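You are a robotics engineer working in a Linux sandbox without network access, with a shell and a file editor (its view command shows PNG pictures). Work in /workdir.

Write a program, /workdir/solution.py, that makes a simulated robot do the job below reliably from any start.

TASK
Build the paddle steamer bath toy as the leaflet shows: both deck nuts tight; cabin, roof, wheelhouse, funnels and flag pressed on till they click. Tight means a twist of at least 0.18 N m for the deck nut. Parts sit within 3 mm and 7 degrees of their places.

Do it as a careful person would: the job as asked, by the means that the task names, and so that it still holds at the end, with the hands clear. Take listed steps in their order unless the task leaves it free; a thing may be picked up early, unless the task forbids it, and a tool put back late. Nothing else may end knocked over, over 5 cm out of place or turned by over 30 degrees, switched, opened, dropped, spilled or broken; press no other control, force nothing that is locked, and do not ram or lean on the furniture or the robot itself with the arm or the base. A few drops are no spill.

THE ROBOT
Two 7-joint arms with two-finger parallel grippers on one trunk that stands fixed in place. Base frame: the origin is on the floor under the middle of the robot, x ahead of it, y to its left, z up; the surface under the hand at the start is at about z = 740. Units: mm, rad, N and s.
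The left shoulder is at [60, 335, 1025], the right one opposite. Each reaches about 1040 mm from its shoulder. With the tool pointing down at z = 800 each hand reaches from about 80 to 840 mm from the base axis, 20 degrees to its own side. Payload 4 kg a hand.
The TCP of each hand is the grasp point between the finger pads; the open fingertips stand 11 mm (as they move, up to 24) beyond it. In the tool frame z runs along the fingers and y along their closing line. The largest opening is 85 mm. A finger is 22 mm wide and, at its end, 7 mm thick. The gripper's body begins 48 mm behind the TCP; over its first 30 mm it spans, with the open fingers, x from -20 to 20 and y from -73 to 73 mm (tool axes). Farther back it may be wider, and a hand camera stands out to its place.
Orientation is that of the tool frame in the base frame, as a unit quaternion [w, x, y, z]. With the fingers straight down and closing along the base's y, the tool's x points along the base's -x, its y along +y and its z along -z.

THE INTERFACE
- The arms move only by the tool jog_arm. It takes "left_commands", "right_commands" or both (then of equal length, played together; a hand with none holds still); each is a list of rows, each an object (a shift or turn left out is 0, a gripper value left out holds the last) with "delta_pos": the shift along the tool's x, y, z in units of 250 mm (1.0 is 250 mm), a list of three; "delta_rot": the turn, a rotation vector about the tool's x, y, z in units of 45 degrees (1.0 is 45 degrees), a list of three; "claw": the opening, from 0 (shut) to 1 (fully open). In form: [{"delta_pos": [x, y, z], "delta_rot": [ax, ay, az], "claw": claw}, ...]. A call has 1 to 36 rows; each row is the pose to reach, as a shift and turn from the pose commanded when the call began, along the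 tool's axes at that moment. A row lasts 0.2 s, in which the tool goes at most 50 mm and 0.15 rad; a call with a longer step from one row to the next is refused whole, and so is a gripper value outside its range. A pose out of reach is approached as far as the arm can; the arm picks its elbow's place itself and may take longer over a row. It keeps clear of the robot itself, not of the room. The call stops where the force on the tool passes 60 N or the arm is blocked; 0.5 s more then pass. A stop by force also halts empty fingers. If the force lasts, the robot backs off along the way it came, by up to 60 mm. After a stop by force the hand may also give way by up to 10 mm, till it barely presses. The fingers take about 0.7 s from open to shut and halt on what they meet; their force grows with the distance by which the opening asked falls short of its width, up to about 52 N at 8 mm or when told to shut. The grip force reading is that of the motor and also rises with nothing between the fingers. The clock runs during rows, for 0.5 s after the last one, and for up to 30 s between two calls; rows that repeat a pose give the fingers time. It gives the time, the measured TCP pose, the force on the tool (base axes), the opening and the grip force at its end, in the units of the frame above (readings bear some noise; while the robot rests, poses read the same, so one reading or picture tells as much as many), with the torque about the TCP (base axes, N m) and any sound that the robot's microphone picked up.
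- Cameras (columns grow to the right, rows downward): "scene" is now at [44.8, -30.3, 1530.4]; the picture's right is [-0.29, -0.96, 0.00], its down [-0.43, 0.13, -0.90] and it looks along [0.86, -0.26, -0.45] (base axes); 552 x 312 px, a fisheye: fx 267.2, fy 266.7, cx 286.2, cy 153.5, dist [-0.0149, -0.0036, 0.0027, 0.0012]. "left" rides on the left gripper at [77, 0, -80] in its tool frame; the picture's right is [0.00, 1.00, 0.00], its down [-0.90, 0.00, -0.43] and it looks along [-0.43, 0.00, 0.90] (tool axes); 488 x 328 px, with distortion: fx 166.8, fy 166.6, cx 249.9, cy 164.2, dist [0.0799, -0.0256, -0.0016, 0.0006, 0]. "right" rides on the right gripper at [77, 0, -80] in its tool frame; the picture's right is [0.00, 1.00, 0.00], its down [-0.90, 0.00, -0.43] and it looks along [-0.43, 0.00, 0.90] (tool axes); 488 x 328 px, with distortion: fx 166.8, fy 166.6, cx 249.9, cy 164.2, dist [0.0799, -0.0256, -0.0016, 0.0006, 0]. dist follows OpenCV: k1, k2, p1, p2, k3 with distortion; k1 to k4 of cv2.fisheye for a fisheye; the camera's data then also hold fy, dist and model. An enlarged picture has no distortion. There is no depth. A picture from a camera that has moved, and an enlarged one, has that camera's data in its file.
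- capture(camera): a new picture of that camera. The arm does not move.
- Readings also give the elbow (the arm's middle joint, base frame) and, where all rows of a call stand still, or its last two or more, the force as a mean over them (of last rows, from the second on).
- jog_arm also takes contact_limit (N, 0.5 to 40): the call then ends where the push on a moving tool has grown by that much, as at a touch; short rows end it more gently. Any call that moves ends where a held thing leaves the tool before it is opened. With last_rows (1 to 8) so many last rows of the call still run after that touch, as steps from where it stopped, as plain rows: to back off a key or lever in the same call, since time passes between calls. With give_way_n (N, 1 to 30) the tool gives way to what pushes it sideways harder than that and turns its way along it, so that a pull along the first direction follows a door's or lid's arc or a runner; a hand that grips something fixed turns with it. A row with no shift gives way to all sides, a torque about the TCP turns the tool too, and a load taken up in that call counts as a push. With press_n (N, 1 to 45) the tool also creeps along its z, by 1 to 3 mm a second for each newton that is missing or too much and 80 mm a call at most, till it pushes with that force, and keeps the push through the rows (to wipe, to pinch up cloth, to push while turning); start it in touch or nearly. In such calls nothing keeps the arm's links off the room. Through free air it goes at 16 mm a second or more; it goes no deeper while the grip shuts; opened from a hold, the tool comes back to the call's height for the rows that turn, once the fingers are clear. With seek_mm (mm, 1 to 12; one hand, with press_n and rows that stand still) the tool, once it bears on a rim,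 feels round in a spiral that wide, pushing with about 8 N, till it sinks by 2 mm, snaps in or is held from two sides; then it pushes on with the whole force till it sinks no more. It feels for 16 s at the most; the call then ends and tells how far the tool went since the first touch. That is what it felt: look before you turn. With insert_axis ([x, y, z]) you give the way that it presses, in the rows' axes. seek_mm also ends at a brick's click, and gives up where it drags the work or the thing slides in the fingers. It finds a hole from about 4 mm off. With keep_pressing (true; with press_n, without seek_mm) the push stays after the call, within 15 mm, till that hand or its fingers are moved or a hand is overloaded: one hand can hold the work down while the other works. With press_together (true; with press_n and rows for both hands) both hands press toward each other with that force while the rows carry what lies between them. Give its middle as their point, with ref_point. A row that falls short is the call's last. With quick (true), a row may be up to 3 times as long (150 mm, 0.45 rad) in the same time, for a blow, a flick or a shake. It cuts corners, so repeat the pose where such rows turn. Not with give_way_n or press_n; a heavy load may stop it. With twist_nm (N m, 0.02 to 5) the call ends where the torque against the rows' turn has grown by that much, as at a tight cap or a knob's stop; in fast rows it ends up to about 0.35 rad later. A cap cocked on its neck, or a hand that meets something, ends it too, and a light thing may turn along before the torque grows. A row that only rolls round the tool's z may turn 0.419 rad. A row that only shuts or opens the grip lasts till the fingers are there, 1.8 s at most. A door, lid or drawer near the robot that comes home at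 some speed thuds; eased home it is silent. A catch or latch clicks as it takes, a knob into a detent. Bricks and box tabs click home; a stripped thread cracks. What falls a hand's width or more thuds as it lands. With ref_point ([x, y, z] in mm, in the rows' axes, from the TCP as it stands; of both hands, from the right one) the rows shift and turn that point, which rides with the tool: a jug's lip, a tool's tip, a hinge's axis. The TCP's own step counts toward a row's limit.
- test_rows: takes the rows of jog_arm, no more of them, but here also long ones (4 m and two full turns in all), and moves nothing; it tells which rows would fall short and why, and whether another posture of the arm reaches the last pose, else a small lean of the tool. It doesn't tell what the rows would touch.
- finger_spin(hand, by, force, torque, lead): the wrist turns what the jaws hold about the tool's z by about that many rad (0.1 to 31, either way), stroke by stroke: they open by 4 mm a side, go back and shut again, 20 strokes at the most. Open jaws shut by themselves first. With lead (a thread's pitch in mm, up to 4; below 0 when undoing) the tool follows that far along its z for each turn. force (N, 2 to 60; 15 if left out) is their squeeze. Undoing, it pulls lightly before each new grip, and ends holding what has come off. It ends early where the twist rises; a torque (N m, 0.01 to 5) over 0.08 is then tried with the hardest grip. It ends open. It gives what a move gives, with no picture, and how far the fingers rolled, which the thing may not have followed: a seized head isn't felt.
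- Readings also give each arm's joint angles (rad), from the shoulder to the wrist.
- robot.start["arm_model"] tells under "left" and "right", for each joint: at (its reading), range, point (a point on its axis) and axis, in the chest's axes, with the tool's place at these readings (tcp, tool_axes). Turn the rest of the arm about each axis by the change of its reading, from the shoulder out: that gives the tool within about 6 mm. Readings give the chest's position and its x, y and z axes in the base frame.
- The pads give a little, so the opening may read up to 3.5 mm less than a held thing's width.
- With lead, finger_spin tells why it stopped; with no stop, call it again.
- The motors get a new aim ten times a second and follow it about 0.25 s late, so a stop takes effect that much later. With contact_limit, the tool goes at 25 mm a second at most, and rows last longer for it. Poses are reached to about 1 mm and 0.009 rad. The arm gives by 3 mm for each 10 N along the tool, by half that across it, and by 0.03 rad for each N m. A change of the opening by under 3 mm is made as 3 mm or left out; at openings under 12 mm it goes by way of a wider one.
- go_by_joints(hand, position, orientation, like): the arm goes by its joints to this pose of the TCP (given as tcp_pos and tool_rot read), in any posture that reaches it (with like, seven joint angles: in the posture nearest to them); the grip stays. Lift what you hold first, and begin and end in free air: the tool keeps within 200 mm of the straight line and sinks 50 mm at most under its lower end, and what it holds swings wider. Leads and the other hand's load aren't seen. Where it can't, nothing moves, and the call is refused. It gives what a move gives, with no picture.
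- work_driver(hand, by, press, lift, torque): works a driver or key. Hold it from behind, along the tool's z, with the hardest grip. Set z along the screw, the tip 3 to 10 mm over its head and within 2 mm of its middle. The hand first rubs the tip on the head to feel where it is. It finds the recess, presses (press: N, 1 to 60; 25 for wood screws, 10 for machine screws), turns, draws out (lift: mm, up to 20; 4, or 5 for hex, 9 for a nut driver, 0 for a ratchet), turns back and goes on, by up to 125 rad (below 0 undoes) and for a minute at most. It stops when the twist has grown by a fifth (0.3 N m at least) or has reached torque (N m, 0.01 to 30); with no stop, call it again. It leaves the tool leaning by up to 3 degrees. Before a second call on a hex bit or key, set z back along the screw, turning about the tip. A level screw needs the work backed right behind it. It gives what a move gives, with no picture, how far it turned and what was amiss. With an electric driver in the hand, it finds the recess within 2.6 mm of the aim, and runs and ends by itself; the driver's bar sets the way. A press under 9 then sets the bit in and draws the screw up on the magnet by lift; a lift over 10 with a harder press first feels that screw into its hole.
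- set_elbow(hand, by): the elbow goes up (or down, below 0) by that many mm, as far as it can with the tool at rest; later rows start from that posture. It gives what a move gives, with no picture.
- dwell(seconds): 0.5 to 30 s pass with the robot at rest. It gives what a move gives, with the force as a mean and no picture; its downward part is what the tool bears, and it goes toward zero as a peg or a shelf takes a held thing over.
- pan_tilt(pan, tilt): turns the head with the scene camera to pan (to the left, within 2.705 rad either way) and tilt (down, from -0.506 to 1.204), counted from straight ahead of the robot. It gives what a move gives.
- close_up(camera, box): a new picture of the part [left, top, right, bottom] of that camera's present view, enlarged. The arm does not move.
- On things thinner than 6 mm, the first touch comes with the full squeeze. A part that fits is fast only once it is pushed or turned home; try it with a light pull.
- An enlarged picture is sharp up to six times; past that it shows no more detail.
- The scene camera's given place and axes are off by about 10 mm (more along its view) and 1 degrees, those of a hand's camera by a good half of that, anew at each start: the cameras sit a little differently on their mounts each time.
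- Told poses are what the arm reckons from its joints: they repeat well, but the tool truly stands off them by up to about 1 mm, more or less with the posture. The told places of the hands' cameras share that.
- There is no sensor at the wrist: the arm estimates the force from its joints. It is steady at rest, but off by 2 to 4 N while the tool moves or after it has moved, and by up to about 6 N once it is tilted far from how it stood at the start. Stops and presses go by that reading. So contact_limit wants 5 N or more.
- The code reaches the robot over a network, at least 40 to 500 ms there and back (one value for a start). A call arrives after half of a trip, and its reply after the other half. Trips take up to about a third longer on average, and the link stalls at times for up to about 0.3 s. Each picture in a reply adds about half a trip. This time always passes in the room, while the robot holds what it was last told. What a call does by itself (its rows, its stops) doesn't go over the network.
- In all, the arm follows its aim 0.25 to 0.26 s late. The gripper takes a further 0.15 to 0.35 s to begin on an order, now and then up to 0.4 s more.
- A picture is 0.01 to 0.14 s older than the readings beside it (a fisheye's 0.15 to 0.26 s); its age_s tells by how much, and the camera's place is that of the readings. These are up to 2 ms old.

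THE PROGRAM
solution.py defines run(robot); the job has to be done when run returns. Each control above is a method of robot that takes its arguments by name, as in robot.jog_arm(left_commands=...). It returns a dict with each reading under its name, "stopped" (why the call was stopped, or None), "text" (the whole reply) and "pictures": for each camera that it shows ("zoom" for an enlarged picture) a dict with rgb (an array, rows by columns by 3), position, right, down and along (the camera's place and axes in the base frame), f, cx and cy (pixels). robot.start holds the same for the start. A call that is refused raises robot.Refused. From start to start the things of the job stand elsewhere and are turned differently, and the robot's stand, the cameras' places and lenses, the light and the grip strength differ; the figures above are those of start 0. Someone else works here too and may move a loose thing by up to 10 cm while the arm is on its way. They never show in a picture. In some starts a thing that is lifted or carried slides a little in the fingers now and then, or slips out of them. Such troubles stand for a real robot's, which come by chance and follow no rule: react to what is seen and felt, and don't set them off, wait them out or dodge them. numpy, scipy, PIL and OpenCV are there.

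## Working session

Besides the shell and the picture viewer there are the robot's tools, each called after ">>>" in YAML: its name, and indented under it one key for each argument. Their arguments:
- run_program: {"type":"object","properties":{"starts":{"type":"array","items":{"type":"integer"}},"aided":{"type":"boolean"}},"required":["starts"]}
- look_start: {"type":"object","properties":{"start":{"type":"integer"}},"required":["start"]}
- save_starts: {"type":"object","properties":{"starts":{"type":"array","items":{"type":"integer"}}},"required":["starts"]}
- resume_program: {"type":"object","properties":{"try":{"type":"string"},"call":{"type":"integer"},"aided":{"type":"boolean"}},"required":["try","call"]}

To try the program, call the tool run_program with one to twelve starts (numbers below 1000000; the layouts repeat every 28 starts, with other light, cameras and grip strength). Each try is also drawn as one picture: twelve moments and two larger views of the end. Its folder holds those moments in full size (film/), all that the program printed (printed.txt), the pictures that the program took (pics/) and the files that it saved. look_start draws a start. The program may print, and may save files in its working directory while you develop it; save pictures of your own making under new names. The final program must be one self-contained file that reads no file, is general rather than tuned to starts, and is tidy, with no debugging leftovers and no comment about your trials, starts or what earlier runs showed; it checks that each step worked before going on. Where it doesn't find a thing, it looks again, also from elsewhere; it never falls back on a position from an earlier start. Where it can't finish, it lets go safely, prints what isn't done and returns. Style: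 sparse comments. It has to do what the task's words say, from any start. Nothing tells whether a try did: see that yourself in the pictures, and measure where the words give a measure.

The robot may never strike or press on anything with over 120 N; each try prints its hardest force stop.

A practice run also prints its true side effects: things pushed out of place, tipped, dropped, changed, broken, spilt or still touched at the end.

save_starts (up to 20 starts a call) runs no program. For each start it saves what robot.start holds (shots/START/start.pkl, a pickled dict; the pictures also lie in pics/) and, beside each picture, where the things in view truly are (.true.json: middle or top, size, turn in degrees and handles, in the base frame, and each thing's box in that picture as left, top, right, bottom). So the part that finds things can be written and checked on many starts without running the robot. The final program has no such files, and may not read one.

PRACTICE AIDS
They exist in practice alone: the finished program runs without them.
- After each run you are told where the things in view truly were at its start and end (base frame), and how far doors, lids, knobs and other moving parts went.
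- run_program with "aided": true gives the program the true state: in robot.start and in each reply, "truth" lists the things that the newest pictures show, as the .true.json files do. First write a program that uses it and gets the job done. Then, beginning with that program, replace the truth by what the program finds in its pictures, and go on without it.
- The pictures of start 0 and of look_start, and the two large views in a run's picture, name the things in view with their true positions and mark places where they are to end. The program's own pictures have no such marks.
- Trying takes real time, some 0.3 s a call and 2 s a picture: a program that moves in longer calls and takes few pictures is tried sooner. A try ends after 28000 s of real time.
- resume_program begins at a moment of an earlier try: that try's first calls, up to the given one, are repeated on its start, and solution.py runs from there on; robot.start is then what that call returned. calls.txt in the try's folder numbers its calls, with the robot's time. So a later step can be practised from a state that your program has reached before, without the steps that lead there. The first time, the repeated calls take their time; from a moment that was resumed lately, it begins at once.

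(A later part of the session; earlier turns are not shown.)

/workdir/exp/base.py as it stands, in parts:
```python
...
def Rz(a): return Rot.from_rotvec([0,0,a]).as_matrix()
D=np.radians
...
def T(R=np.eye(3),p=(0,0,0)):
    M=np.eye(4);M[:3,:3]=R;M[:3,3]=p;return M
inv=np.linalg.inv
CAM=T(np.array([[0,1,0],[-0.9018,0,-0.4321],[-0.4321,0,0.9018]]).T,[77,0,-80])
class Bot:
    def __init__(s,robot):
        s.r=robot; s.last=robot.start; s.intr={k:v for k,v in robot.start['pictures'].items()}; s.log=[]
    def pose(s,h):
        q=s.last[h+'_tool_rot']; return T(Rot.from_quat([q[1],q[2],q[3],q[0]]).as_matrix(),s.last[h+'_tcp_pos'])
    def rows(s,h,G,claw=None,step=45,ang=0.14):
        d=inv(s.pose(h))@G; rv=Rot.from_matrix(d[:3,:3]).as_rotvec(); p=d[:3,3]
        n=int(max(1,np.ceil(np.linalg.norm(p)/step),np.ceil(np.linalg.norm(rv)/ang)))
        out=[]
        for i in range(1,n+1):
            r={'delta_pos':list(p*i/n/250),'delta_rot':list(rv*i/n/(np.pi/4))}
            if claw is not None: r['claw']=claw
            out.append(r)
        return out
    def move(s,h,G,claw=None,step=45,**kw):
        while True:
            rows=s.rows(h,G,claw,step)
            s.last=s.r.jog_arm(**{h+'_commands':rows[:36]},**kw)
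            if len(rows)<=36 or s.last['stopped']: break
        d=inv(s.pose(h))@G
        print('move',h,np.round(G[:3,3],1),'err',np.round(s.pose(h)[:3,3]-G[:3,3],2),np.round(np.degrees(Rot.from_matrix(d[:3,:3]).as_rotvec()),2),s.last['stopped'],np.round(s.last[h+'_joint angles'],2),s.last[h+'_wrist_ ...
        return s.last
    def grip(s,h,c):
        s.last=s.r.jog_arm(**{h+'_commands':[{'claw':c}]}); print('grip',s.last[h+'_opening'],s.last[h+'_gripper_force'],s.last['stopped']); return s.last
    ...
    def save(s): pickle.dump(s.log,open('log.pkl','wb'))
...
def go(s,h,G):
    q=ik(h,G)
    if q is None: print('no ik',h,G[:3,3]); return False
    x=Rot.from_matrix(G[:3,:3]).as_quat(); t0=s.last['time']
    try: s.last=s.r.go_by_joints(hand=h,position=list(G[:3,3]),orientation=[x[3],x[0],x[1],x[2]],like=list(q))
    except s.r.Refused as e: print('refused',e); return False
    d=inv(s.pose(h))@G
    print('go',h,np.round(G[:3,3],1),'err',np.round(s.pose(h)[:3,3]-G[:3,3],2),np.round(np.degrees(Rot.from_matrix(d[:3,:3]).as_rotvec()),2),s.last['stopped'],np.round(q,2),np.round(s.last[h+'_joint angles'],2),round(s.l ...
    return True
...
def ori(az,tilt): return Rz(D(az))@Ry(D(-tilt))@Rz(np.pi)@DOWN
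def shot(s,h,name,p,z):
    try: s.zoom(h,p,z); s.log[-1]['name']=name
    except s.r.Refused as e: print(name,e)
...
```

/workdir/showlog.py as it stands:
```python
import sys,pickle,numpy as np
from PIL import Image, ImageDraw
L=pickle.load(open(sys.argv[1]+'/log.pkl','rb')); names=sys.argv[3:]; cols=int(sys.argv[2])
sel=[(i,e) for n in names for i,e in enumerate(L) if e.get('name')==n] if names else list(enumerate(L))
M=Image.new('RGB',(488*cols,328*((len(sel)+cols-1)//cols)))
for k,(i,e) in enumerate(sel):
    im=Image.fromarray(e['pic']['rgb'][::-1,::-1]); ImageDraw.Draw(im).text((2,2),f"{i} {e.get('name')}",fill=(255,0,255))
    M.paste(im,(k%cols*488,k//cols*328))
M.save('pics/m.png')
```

View /workdir/pics/m1.png

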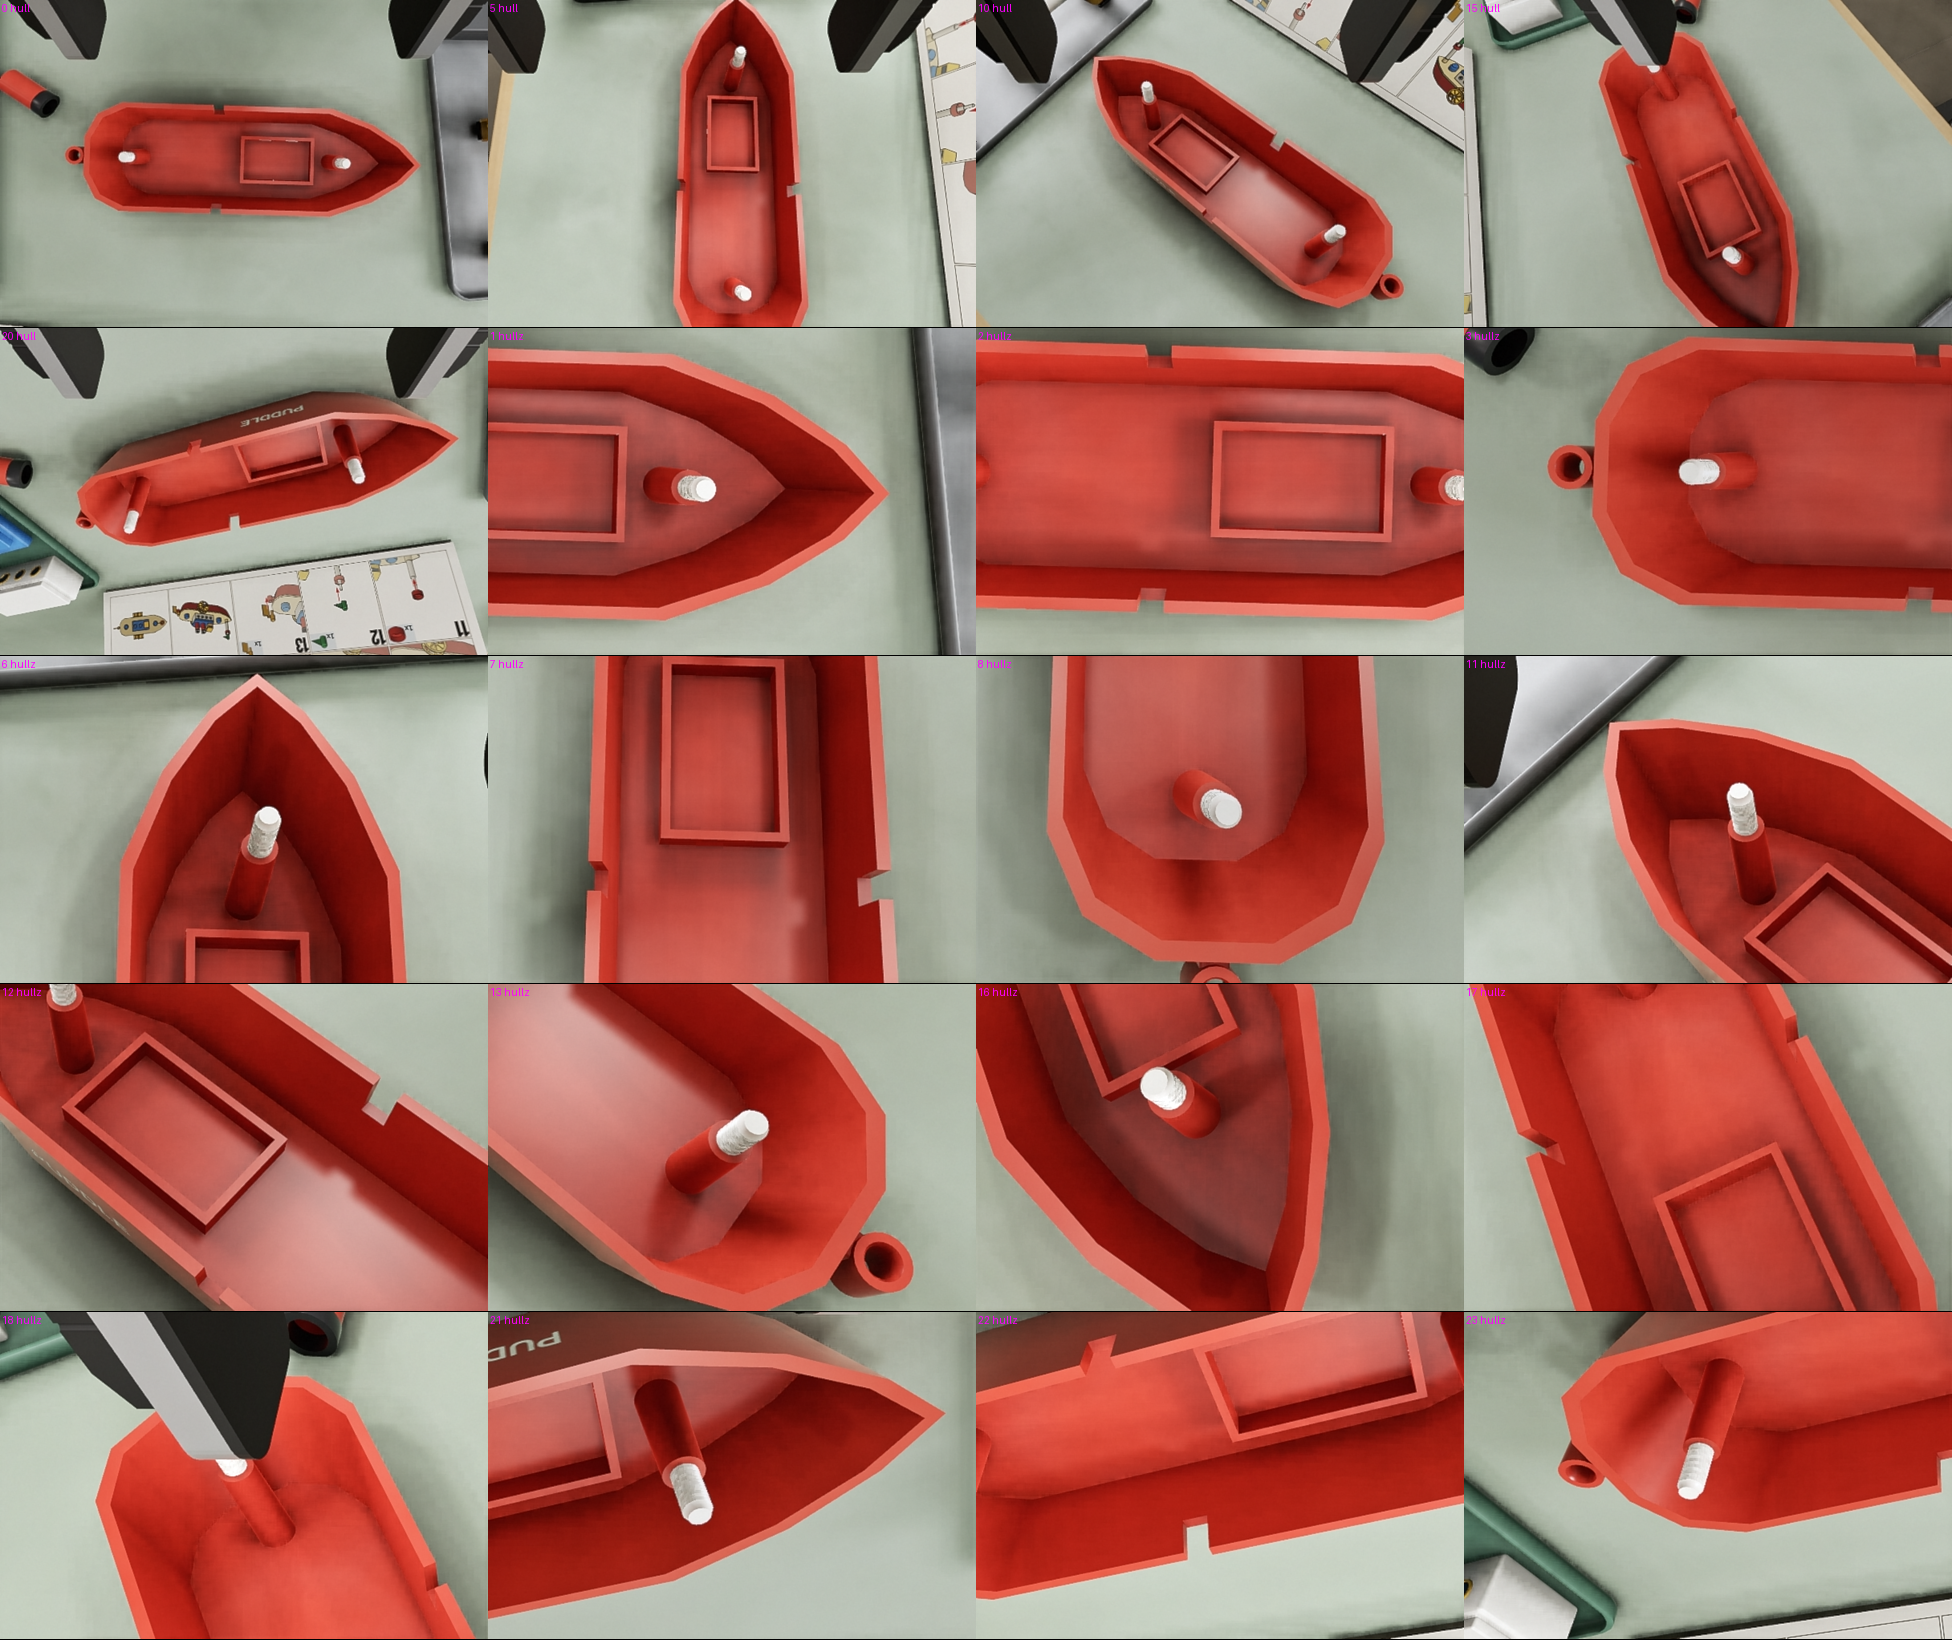

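View /workdir/pics/m.png

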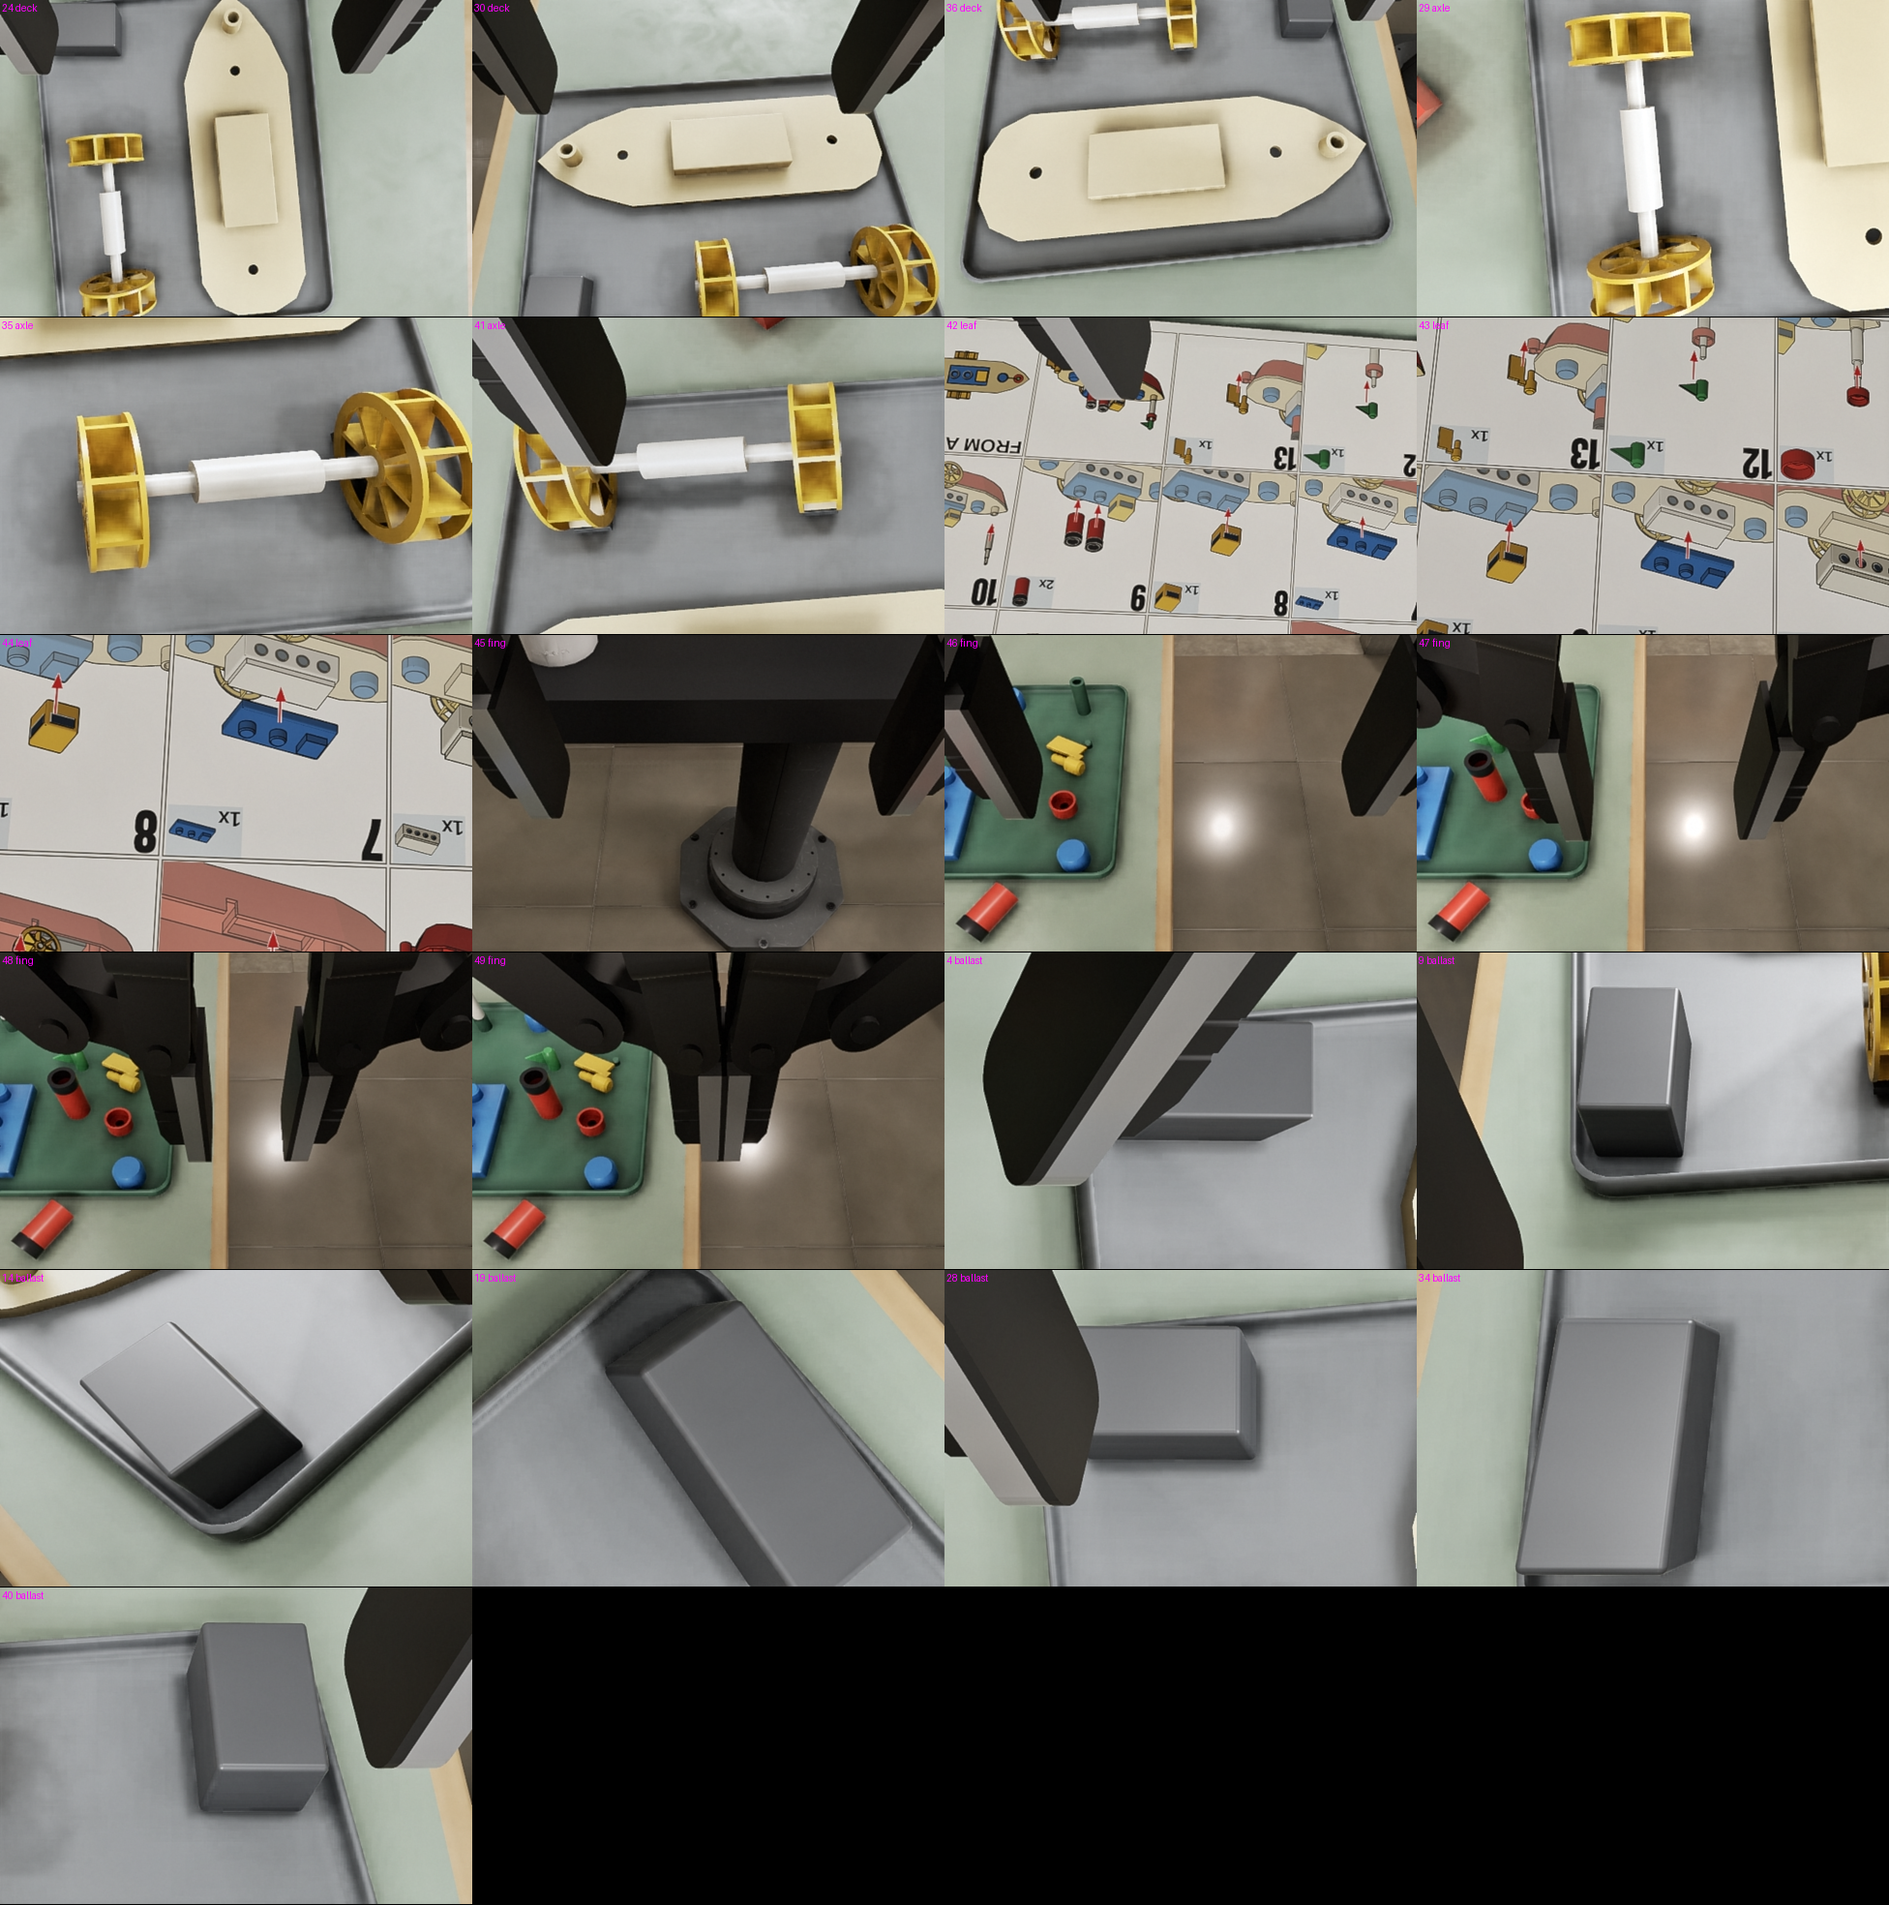

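```bash
cd /workdir; cat > rect.py <<'E'
import sys,pickle,numpy as np,cv2
sys.path.insert(0,'exp')
from base import *
def camT(p): 
    R=np.c_[p['right'],p['down'],p['along']]; u,_,v=np.linalg.svd(R); return T(u@v,p['position'])
def rect(p,F,x0,x1,y0,y1,s=4,C=None,g=10):
    C=camT(p) if C is None else C
    X,Y=np.meshgrid(np.arange(x0,x1,1/s),np.arange(y1,y0,-1/s))
    P=(inv(C)@F)@np.stack([X.ravel(),Y.ravel(),0*X.ravel(),1+0*X.ravel()])
    u=(P[0]/P[2]*p['f']+p['cx']).reshape(X.shape).astype('f');v=(P[1]/P[2]*p['f']+p['cy']).reshape(X.shape).astype('f')
    im=cv2.remap(p['rgb'],u,v,cv2.INTER_CUBIC); o=im.copy()
    for x in range(int(np.ceil(x0/g))*g,x1,g):
        cv2.line(o,(int((x-x0)*s),0),(int((x-x0)*s),9999),(0,255,255),1)
    for y in range(int(np.ceil(y0/g))*g,y1,g):
        cv2.line(o,(0,int((y1-y)*s)),(9999,int((y1-y)*s)),(0,255,255),1)
    im=cv2.addWeighted(im,.7,o,.3,0)
    for x in range(int(np.ceil(x0/g))*g,x1,g): cv2.putText(im,str(x),(int((x-x0)*s),10),0,.35,(0,0,255))
    for y in range(int(np.ceil(y0/g))*g,y1,g): cv2.putText(im,str(y),(0,int((y1-y)*s)),0,.35,(0,0,255))
    return im
if __name__=='__main__':
    L=pickle.load(open('runs/007_start10/log.pkl','rb'))
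    for i in (0,5,10,15,20): print(np.round(inv(L[i]['tool'])@camT(L[i]['pic']),4)[:3].ravel(),L[i]['pic']['f'],L[i]['pic']['cx'],L[i]['pic']['cy'])
    H=T(Rz(D(-92)),[702,-10,784])@T(p=[-8,0,0]); K=T(Rz(D(5)),[676,343,747])
    ims=[rect(L[0]['pic'],H,-160,170,-60,60),rect(L[10]['pic'],H,-160,170,-60,60),rect(L[30]['pic'],K,-160,170,-60,60),rect(L[36]['pic'],K,-160,170,-60,60)]
    cv2.imwrite('pics/m.png',np.vstack(ims)[...,::-1])
E
python3 rect.py
```

```text
[ 4.00000e-04 -9.01300e-01 -4.33200e-01  7.76522e+01  1.00000e+00
  8.00000e-04 -8.00000e-04 -6.96300e-01  1.00000e-03 -4.33200e-01
  9.01300e-01 -7.99897e+01] 338.7 243.3 177.0
[ 1.60000e-03 -9.02500e-01 -4.30600e-01  7.62203e+01  1.00000e+00
  9.00000e-04  1.80000e-03 -4.20400e-01 -1.20000e-03 -4.30600e-01
  9.02500e-01 -8.06121e+01] 338.9 292.2 163.0
[ 1.00000e-04 -9.03700e-01 -4.28100e-01  7.57601e+01  1.00000e+00
 -8.00000e-04  1.90000e-03  5.06300e-01 -2.10000e-03 -4.28100e-01
  9.03700e-01 -8.04429e+01] 338.6 268.2 153.3
[ 1.00000e-03 -9.02200e-01 -4.31400e-01  7.79025e+01  1.00000e+00
  1.60000e-03 -1.10000e-03 -1.49000e-02  1.70000e-03 -4.31400e-01
  9.02200e-01 -8.04435e+01] 341.1 135.9 170.5
[ 1.90000e-03 -9.01200e-01 -4.33400e-01  7.76384e+01  1.00000e+00
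  1.70000e-03  9.00000e-04 -8.64500e-01 -1.00000e-04 -4.33400e-01
  9.01200e-01 -7.97425e+01] 338.3 245.5 165.8
```

View /workdir/pics/m.png

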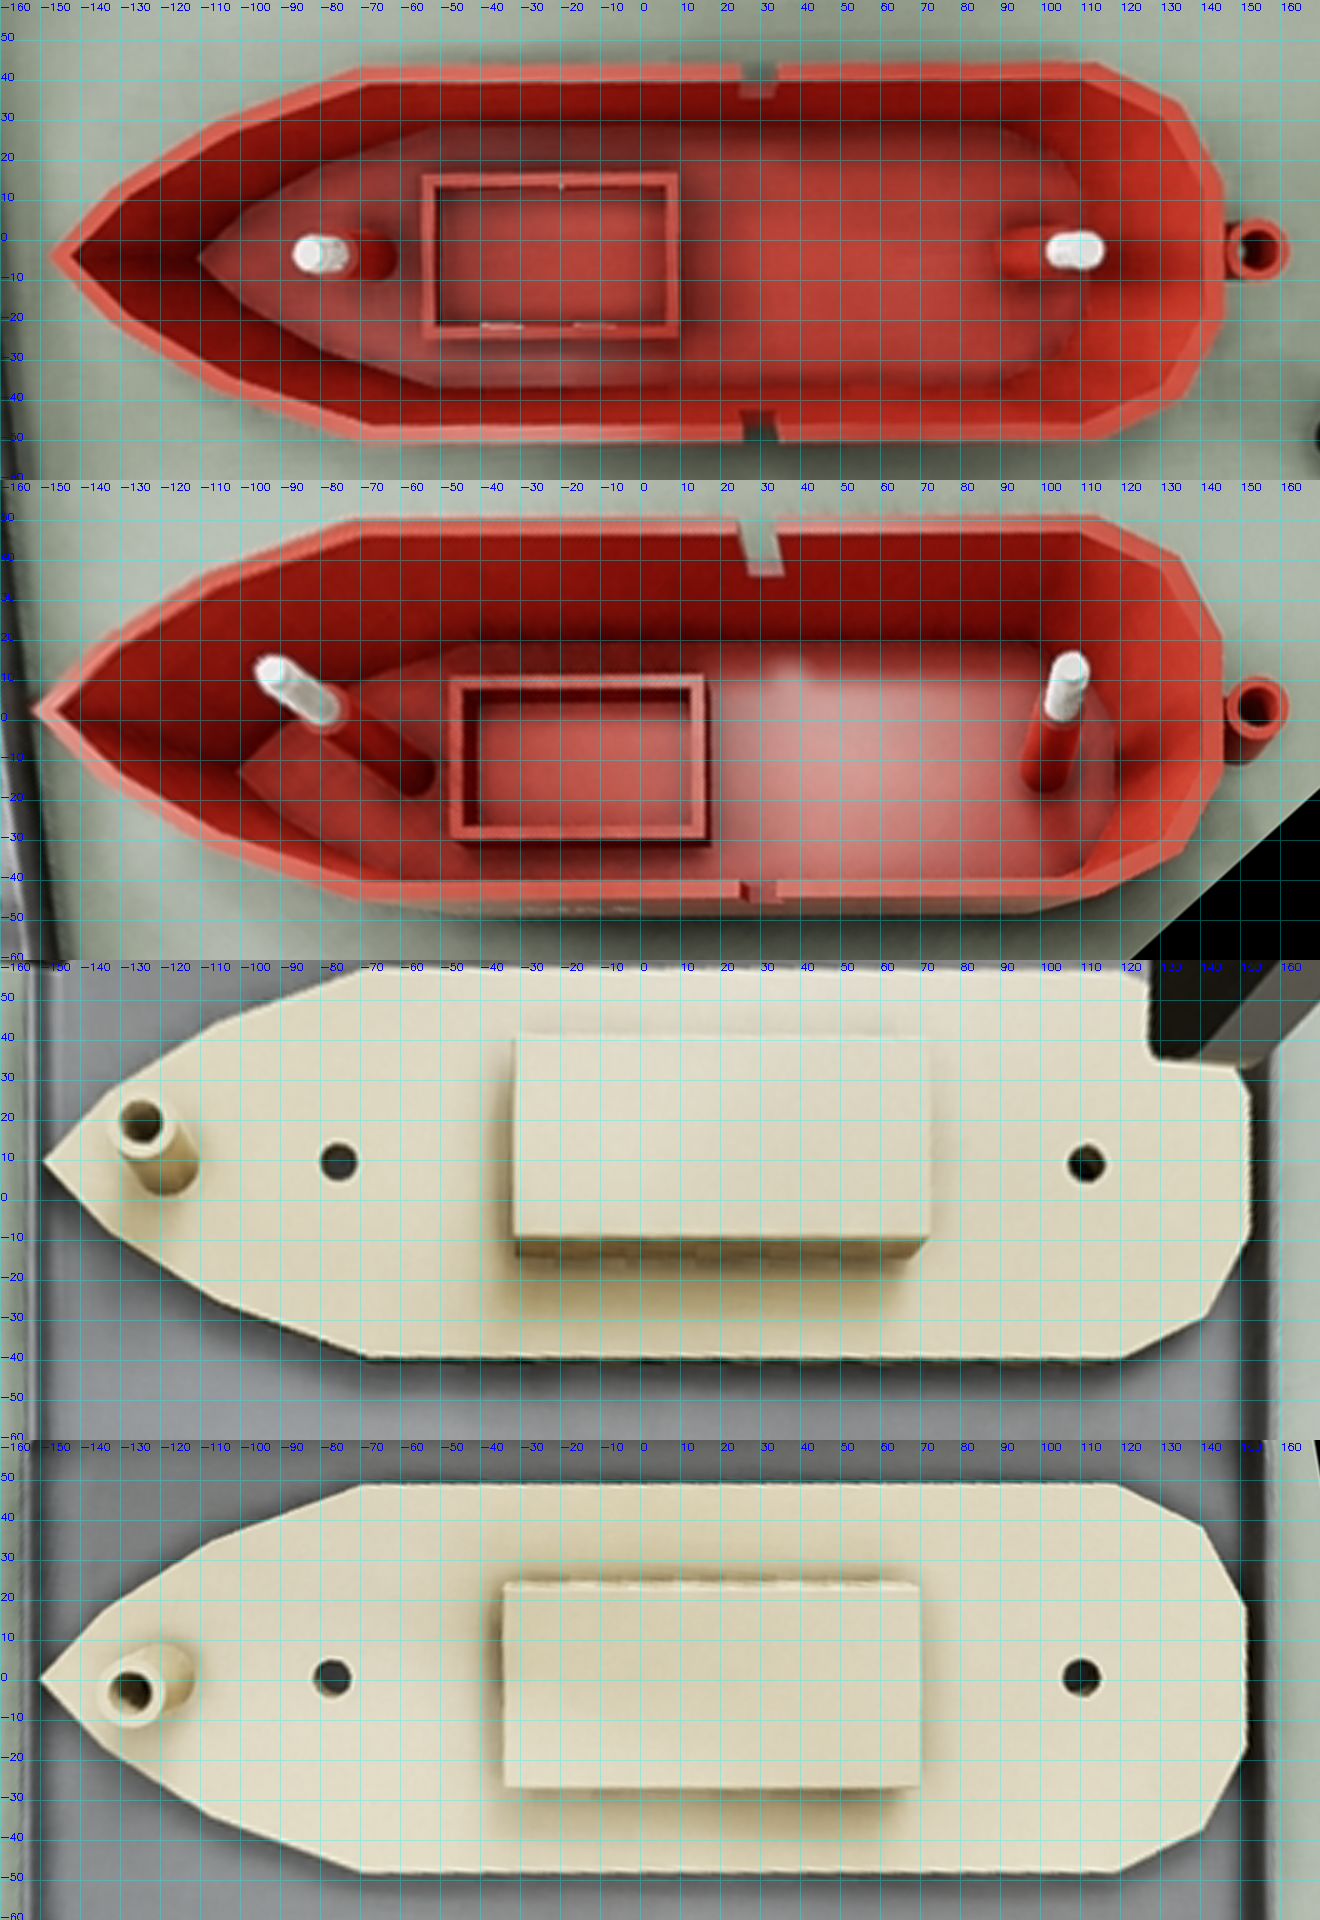

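```bash
cd /workdir; cat exp/base.py > solution.py; cat >> solution.py <<'E'
def run(robot):
    b=Bot(robot)
    h='left'
    def rep(tag,G):
        d=inv(b.pose(h))@G
        print(tag,b.last['time'],np.round(b.pose(h)[:3,3]-G[:3,3],2),np.round(np.degrees(Rot.from_matrix(d[:3,:3]).as_rotvec()),2),b.last[h+'_wrist_force'],b.last[h+'_ft_torque'])
    def cam(G):
        p=robot.close_up(camera=h,box=[200,140,280,194])['pictures']['zoom']
        C=T(np.c_[p['right'],p['down'],p['along']],p['position'])
        print('  cam',np.round((C@inv(CAM))[:3,3]-G[:3,3],2),np.round((inv(b.pose(h))@C)[:3,2:].T.ravel(),4))
    G=T(ori(0,10),[600,100,950])
    b.go(h,G); cam(G); cam(G); cam(G)
    for i in range(4):
        b.last=robot.dwell(seconds=0.5); rep('dwell',G)
    cam(G)
    G=T(ori(20,0),[600,150,900])
    b.move(h,G); cam(G); cam(G)
    for i in range(3):
        b.last=robot.dwell(seconds=0.5); rep('dwell',G)
    cam(G)
    for i in range(6):
        b.last=robot.jog_arm(left_commands=[{'delta_pos':[0.3/250,0,0]}]); rep('x+0.3',G)
    for i in range(6):
        b.last=robot.jog_arm(left_commands=[{'delta_pos':[-0.3/250,0,0]}]); rep('x-0.3',G)
    for i in range(3):
        b.last=robot.jog_arm(left_commands=[{'delta_pos':[0,0,0]}]); rep('0',G)
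    for i in range(3): b.move(h,G)
    b.go('left',T(ori(-90,75),[500,120,1000]))
    for az in (0,90):
        b.go('right',T(ori(az,0),[500,-150,900]))
        for c in ((1,0.5,0.25,0) if az else (1,)):
            b.grip('right',c)
            b.shot('left','grip',[500,-150,930 if az else 990],4 if az else 2); b.log[-1]['other']=b.pose('right')
    b.shot('left','grip',[500,-150,990],2); b.log[-1]['other']=b.pose('right')
    b.save()
E
```

```text
(no output)
```

>>> run_program:
  starts: [10]

```text
start 10: the program ran to its end; ended at 76 s after 48 calls; force stops 0; side effects: none; picture: runs/008_start10/film.png
truly, at the start (base frame, mm): steamer hull middle [702.0, -10.0, 770.0], turned -92.0 degrees; ballast block middle [572.0, 209.0, 757.0], turned 89.0 degrees; paddle wheel axle middle [731.0, 236.0, 773.0], turned -85.0 degrees; steamer deck middle [676.0, 343.0, 754.0], turned 5.0 degrees; steamer mast middle [725.0, -448.0, 793.0], turned -90.0 degrees; lookout basket middle [591.0, -313.0, 751.0], turned 180.0 degrees; steamer rudder middle [596.0, -378.0, 749.0], turned -117.0 degrees; deck nut middle [665.0, -453.0, 752.0], turned -133.0 degrees; deck nut middle [576.0, -259.0, 752.0], turned -108.0 degrees; steamer cabin middle [788.0, -308.0, 762.0], turned -90.0 degrees; cabin roof middle [705.0, -308.0, 754.0], turned -90.0 degrees; steamer wheelhouse middle [781.0, -395.0, 757.0], turned 147.0 degrees; steamer funnel middle [640.0, -206.0, 751.0], turned 146.0 degrees; steamer funnel middle [635.0, -334.0, 766.0], turned -90.0 degrees; mast flag middle [650.0, -390.0, 755.0], turned 0.0 degrees; green toy tray middle [685.0, -360.0, 760.0], turned -90.0 degrees
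truly, at the end (base frame, mm): steamer hull middle [702.0, -10.0, 770.0], turned -92.0 degrees; ballast block middle [572.0, 209.0, 757.0], turned 89.0 degrees; paddle wheel axle middle [731.0, 236.0, 773.0], turned -85.0 degrees; steamer deck middle [676.0, 343.0, 754.0], turned 5.0 degrees; steamer mast middle [725.0, -448.0, 793.0], turned -90.0 degrees; lookout basket middle [591.0, -313.0, 751.0], turned 180.0 degrees; steamer rudder middle [596.0, -378.0, 749.0], turned -117.0 degrees; deck nut middle [665.0, -453.0, 752.0], turned -133.0 degrees; deck nut middle [576.0, -259.0, 752.0], turned -108.0 degrees; steamer cabin middle [788.0, -308.0, 762.0], turned -90.0 degrees; cabin roof middle [705.0, -308.0, 754.0], turned -90.0 degrees; steamer wheelhouse middle [781.0, -395.0, 757.0], turned 147.0 degrees; steamer funnel middle [640.0, -206.0, 751.0], turned 146.0 degrees; steamer funnel middle [635.0, -334.0, 766.0], turned -90.0 degrees; mast flag middle [650.0, -390.0, 755.0], turned 0.0 degrees; green toy tray middle [685.0, -360.0, 760.0], turned -90.0 degrees
21  0.15 -0.08] [0.2, -0.7, 0.1] [0.07, 0.11, -0.05]
dwell 22.6 [ 0.1  0.  -0.1] [ 0.21  0.15 -0.08] [0.0, -0.7, 0.2] [0.07, 0.1, -0.06]
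  cam [0.61 0.58 0.16] [-4.31700e-01 -1.00000e-03  9.02100e-01  7.76521e+01 -3.14600e-01
 -8.03086e+01]
x+0.3 24.0 [0.1 0.  0. ] [ 0.21  0.15 -0.08] [0.1, -0.7, 0.2] [0.07, 0.1, -0.06]
x+0.3 24.9 [ 0.1  0.  -0.1] [ 0.21  0.15 -0.08] [0.1, -0.6, 0.1] [0.06, 0.1, -0.05]
x+0.3 25.9 [ 1.3 -0.4 -0.2] [ 0.21  0.15 -0.08] [0.2, -0.4, 0.7] [-0.01, 0.13, -0.06]
x+0.3 26.9 [ 1.6  0.8 -0.2] [ 0.21  0.15 -0.08] [-0.3, -0.8, 0.5] [0.04, 0.04, -0.06]
x+0.3 27.9 [ 1.6  0.6 -0.1] [ 0.21  0.15 -0.08] [-0.3, -0.7, 0.5] [0.04, 0.03, -0.05]
x+0.3 28.8 [ 2.6  0.6 -0.2] [ 0.21  0.15 -0.08] [-0.8, -0.4, 0.1] [0.01, -0.01, -0.11]
x-0.3 29.8 [ 1.3  0.5 -0.4] [ 0.21  0.15 -0.08] [-0.6, -0.5, -0.1] [0.02, 0.05, -0.08]
x-0.3 30.8 [ 1.6  0.5 -0.6] [ 0.21  0.15 -0.08] [-0.6, -0.3, 0.1] [0.03, 0.02, -0.07]
x-0.3 31.7 [ 1.6  0.5 -0.5] [ 0.21  0.15 -0.08] [-0.5, -0.3, 0.1] [0.04, 0.03, -0.07]
x-0.3 32.7 [ 0.6 -0.3 -0.4] [ 0.21  0.15 -0.08] [-0.6, -0.7, 0.1] [0.1, 0.01, -0.12]
x-0.3 33.7 [ 0.6 -0.2 -0.5] [ 0.21  0.15 -0.08] [-0.6, -0.6, 0.1] [0.1, 0.0, -0.12]
x-0.3 34.6 [ 0.6 -0.2 -0.5] [ 0.21  0.15 -0.08] [-0.5, -0.7, 0.1] [0.11, 0.01, -0.11]
0 35.6 [ 0.6 -0.2 -0.5] [ 0.21  0.15 -0.08] [-0.6, -0.6, 0.1] [0.1, 0.02, -0.11]
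0 36.6 [ 0.6 -0.2 -0.5] [ 0.21  0.15 -0.08] [-0.5, -0.6, 0.1] [0.1, 0.01, -0.12]
0 37.6 [ 0.6 -0.1 -0.5] [ 0.21  0.15 -0.08] [-0.6, -0.6, 0.1] [0.09, 0.01, -0.12]
move left [600. 150. 900.] err [-0.2 -0.3  0.2] [ 0.21  0.15 -0.08] None [ 0.21  0.75 -0.2   1.25  0.14  1.16 -0.77] [0.6, -0.1, -0.8]
move left [600. 150. 900.] err [ 0.2  0.2 -0.3] [-0.21 -0.15 -0.08] None [ 0.22  0.75 -0.2   1.25  0.15  1.16 -0.77] [1.1, 0.9, -0.6]
move left [600. 150. 900.] err [-0.3 -0.7  0.5] [-0.21 -0.15 -0.08] None [ 0.22  0.75 -0.2   1.25  0.15  1.16 -0.77] [1.1, 0.7, -0.9]
go left [ 500.  120. 1000.] err [-0.2  0.   0. ] [ 0.21 -0.12  0.26] None [-0.53  0.77 -0.51  1.84 -1.07  1.17  2.44] [-0.54  0.8  -0.52  1.83 -1.05  1.17  2.43] 10.2
go right [ 500. -150.  900.] err [-0.4 -0.2 -0.4] [0.11 0.23 0.  ] None [ 0.18  0.55 -0.31  1.63  0.2   0.99 -0.56] [ 0.2   0.56 -0.29  1.62  0.18  0.99 -0.55] 10.0
grip 85.2 0.1 None
go right [ 500. -150.  900.] err [0.  0.1 0. ] [0.08 0.24 0.08] None [ 0.18  0.55 -0.31  1.63  0.2   0.99  1.01] [ 0.18  0.56 -0.32  1.62  0.21  0.99  1.  ] 5.9
grip 85.2 0.1 None
grip 43.2 0.0 None
grip 21.2 0.1 None
grip 0.0 44.4 None
```

```bash
cd /workdir; head -40 runs/008*/printed.txt; python3 showlog.py runs/008_start10 3
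```

```text
go left [600. 100. 950.] err [-0.1  0.   0.3] [-0.25  0.02  0.21] None [ 0.29  0.63 -0.27  1.32  0.28  1.07 -0.62] [ 0.31  0.64 -0.23  1.31  0.25  1.07 -0.6 ] 9.8
  cam [0.05 1.14 0.84] [-4.31900e-01  2.00000e-04  9.02000e-01  7.72356e+01 -1.16810e+00
 -8.05246e+01]
  cam [0.04 1.16 0.84] [-4.32000e-01  1.00000e-04  9.02000e-01  7.72356e+01 -1.16810e+00
 -8.05246e+01]
  cam [0.05 1.16 0.84] [-4.31900e-01  1.00000e-04  9.02000e-01  7.72356e+01 -1.16810e+00
 -8.05246e+01]
dwell 12.3 [-0.2  0.   0.3] [-0.24  0.02  0.09] [0.6, -1.0, 0.2] [0.02, 0.13, -0.17]
dwell 13.6 [-0.2  0.   0.2] [-0.24  0.02  0.09] [0.6, -1.0, 0.1] [0.02, 0.13, -0.17]
dwell 14.9 [-0.2  0.   0.2] [-0.24  0.02  0.09] [0.5, -1.0, 0.1] [0.02, 0.13, -0.17]
dwell 16.2 [-0.2  0.   0.3] [-0.24  0.02  0.09] [0.6, -1.0, 0.2] [0.03, 0.14, -0.18]
  cam [0.05 1.16 0.94] [-4.31900e-01  8.00000e-04  9.02000e-01  7.73493e+01 -1.30810e+00
 -8.06056e+01]
move left [600. 150. 900.] err [0.3 0.5 0. ] [0.32 0.17 0.15] None [ 0.21  0.75 -0.2   1.25  0.14  1.16 -0.77] [-0.1, -0.8, 0.1]
  cam [0.6  0.77 0.02] [-4.32000e-01 -3.80000e-03  9.01900e-01  7.73695e+01  2.66700e-01
 -8.00336e+01]
  cam [ 0.59  0.68 -0.  ] [-4.31700e-01 -4.60000e-03  9.02000e-01  7.73007e+01  4.54400e-01
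 -8.00323e+01]
dwell 20.0 [0.1 0.  0. ] [ 0.21  0.15 -0.08] [0.1, -0.7, 0.2] [0.07, 0.11, -0.06]
dwell 21.3 [ 0.1  0.  -0.1] [ 0.21  0.15 -0.08] [0.2, -0.7, 0.1] [0.07, 0.11, -0.05]
dwell 22.6 [ 0.1  0.  -0.1] [ 0.21  0.15 -0.08] [0.0, -0.7, 0.2] [0.07, 0.1, -0.06]
  cam [0.61 0.58 0.16] [-4.31700e-01 -1.00000e-03  9.02100e-01  7.76521e+01 -3.14600e-01
 -8.03086e+01]
x+0.3 24.0 [0.1 0.  0. ] [ 0.21  0.15 -0.08] [0.1, -0.7, 0.2] [0.07, 0.1, -0.06]
x+0.3 24.9 [ 0.1  0.  -0.1] [ 0.21  0.15 -0.08] [0.1, -0.6, 0.1] [0.06, 0.1, -0.05]
x+0.3 25.9 [ 1.3 -0.4 -0.2] [ 0.21  0.15 -0.08] [0.2, -0.4, 0.7] [-0.01, 0.13, -0.06]
x+0.3 26.9 [ 1.6  0.8 -0.2] [ 0.21  0.15 -0.08] [-0.3, -0.8, 0.5] [0.04, 0.04, -0.06]
x+0.3 27.9 [ 1.6  0.6 -0.1] [ 0.21  0.15 -0.08] [-0.3, -0.7, 0.5] [0.04, 0.03, -0.05]
x+0.3 28.8 [ 2.6  0.6 -0.2] [ 0.21  0.15 -0.08] [-0.8, -0.4, 0.1] [0.01, -0.01, -0.11]
x-0.3 29.8 [ 1.3  0.5 -0.4] [ 0.21  0.15 -0.08] [-0.6, -0.5, -0.1] [0.02, 0.05, -0.08]
x-0.3 30.8 [ 1.6  0.5 -0.6] [ 0.21  0.15 -0.08] [-0.6, -0.3, 0.1] [0.03, 0.02, -0.07]
x-0.3 31.7 [ 1.6  0.5 -0.5] [ 0.21  0.15 -0.08] [-0.5, -0.3, 0.1] [0.04, 0.03, -0.07]
x-0.3 32.7 [ 0.6 -0.3 -0.4] [ 0.21  0.15 -0.08] [-0.6, -0.7, 0.1] [0.1, 0.01, -0.12]
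x-0.3 33.7 [ 0.6 -0.2 -0.5] [ 0.21  0.15 -0.08] [-0.6, -0.6, 0.1] [0.1, 0.0, -0.12]
x-0.3 34.6 [ 0.6 -0.2 -0.5] [ 0.21  0.15 -0.08] [-0.5, -0.7, 0.1] [0.11, 0.01, -0.11]
0 35.6 [ 0.6 -0.2 -0.5] [ 0.21  0.15 -0.08] [-0.6, -0.6, 0.1] [0.1, 0.02, -0.11]
0 36.6 [ 0.6 -0.2 -0.5] [ 0.21  0.15 -0.08] [-0.5, -0.6, 0.1] [0.1, 0.01, -0.12]
0 37.6 [ 0.6 -0.1 -0.5] [ 0.21  0.15 -0.08] [-0.6, -0.6, 0.1] [0.09, 0.01, -0.12]
move left [600. 150. 900.] err [-0.2 -0.3  0.2] [ 0.21  0.15 -0.08] None [ 0.21  0.75 -0.2   1.25  0.14  1.16 -0.77] [0.6, -0.1, -0.8]
move left [600. 150. 900.] err [ 0.2  0.2 -0.3] [-0.21 -0.15 -0.08] None [ 0.22  0.75 -0.2   1.25  0.15  1.16 -0.77] [1.1, 0.9, -0.6]
```

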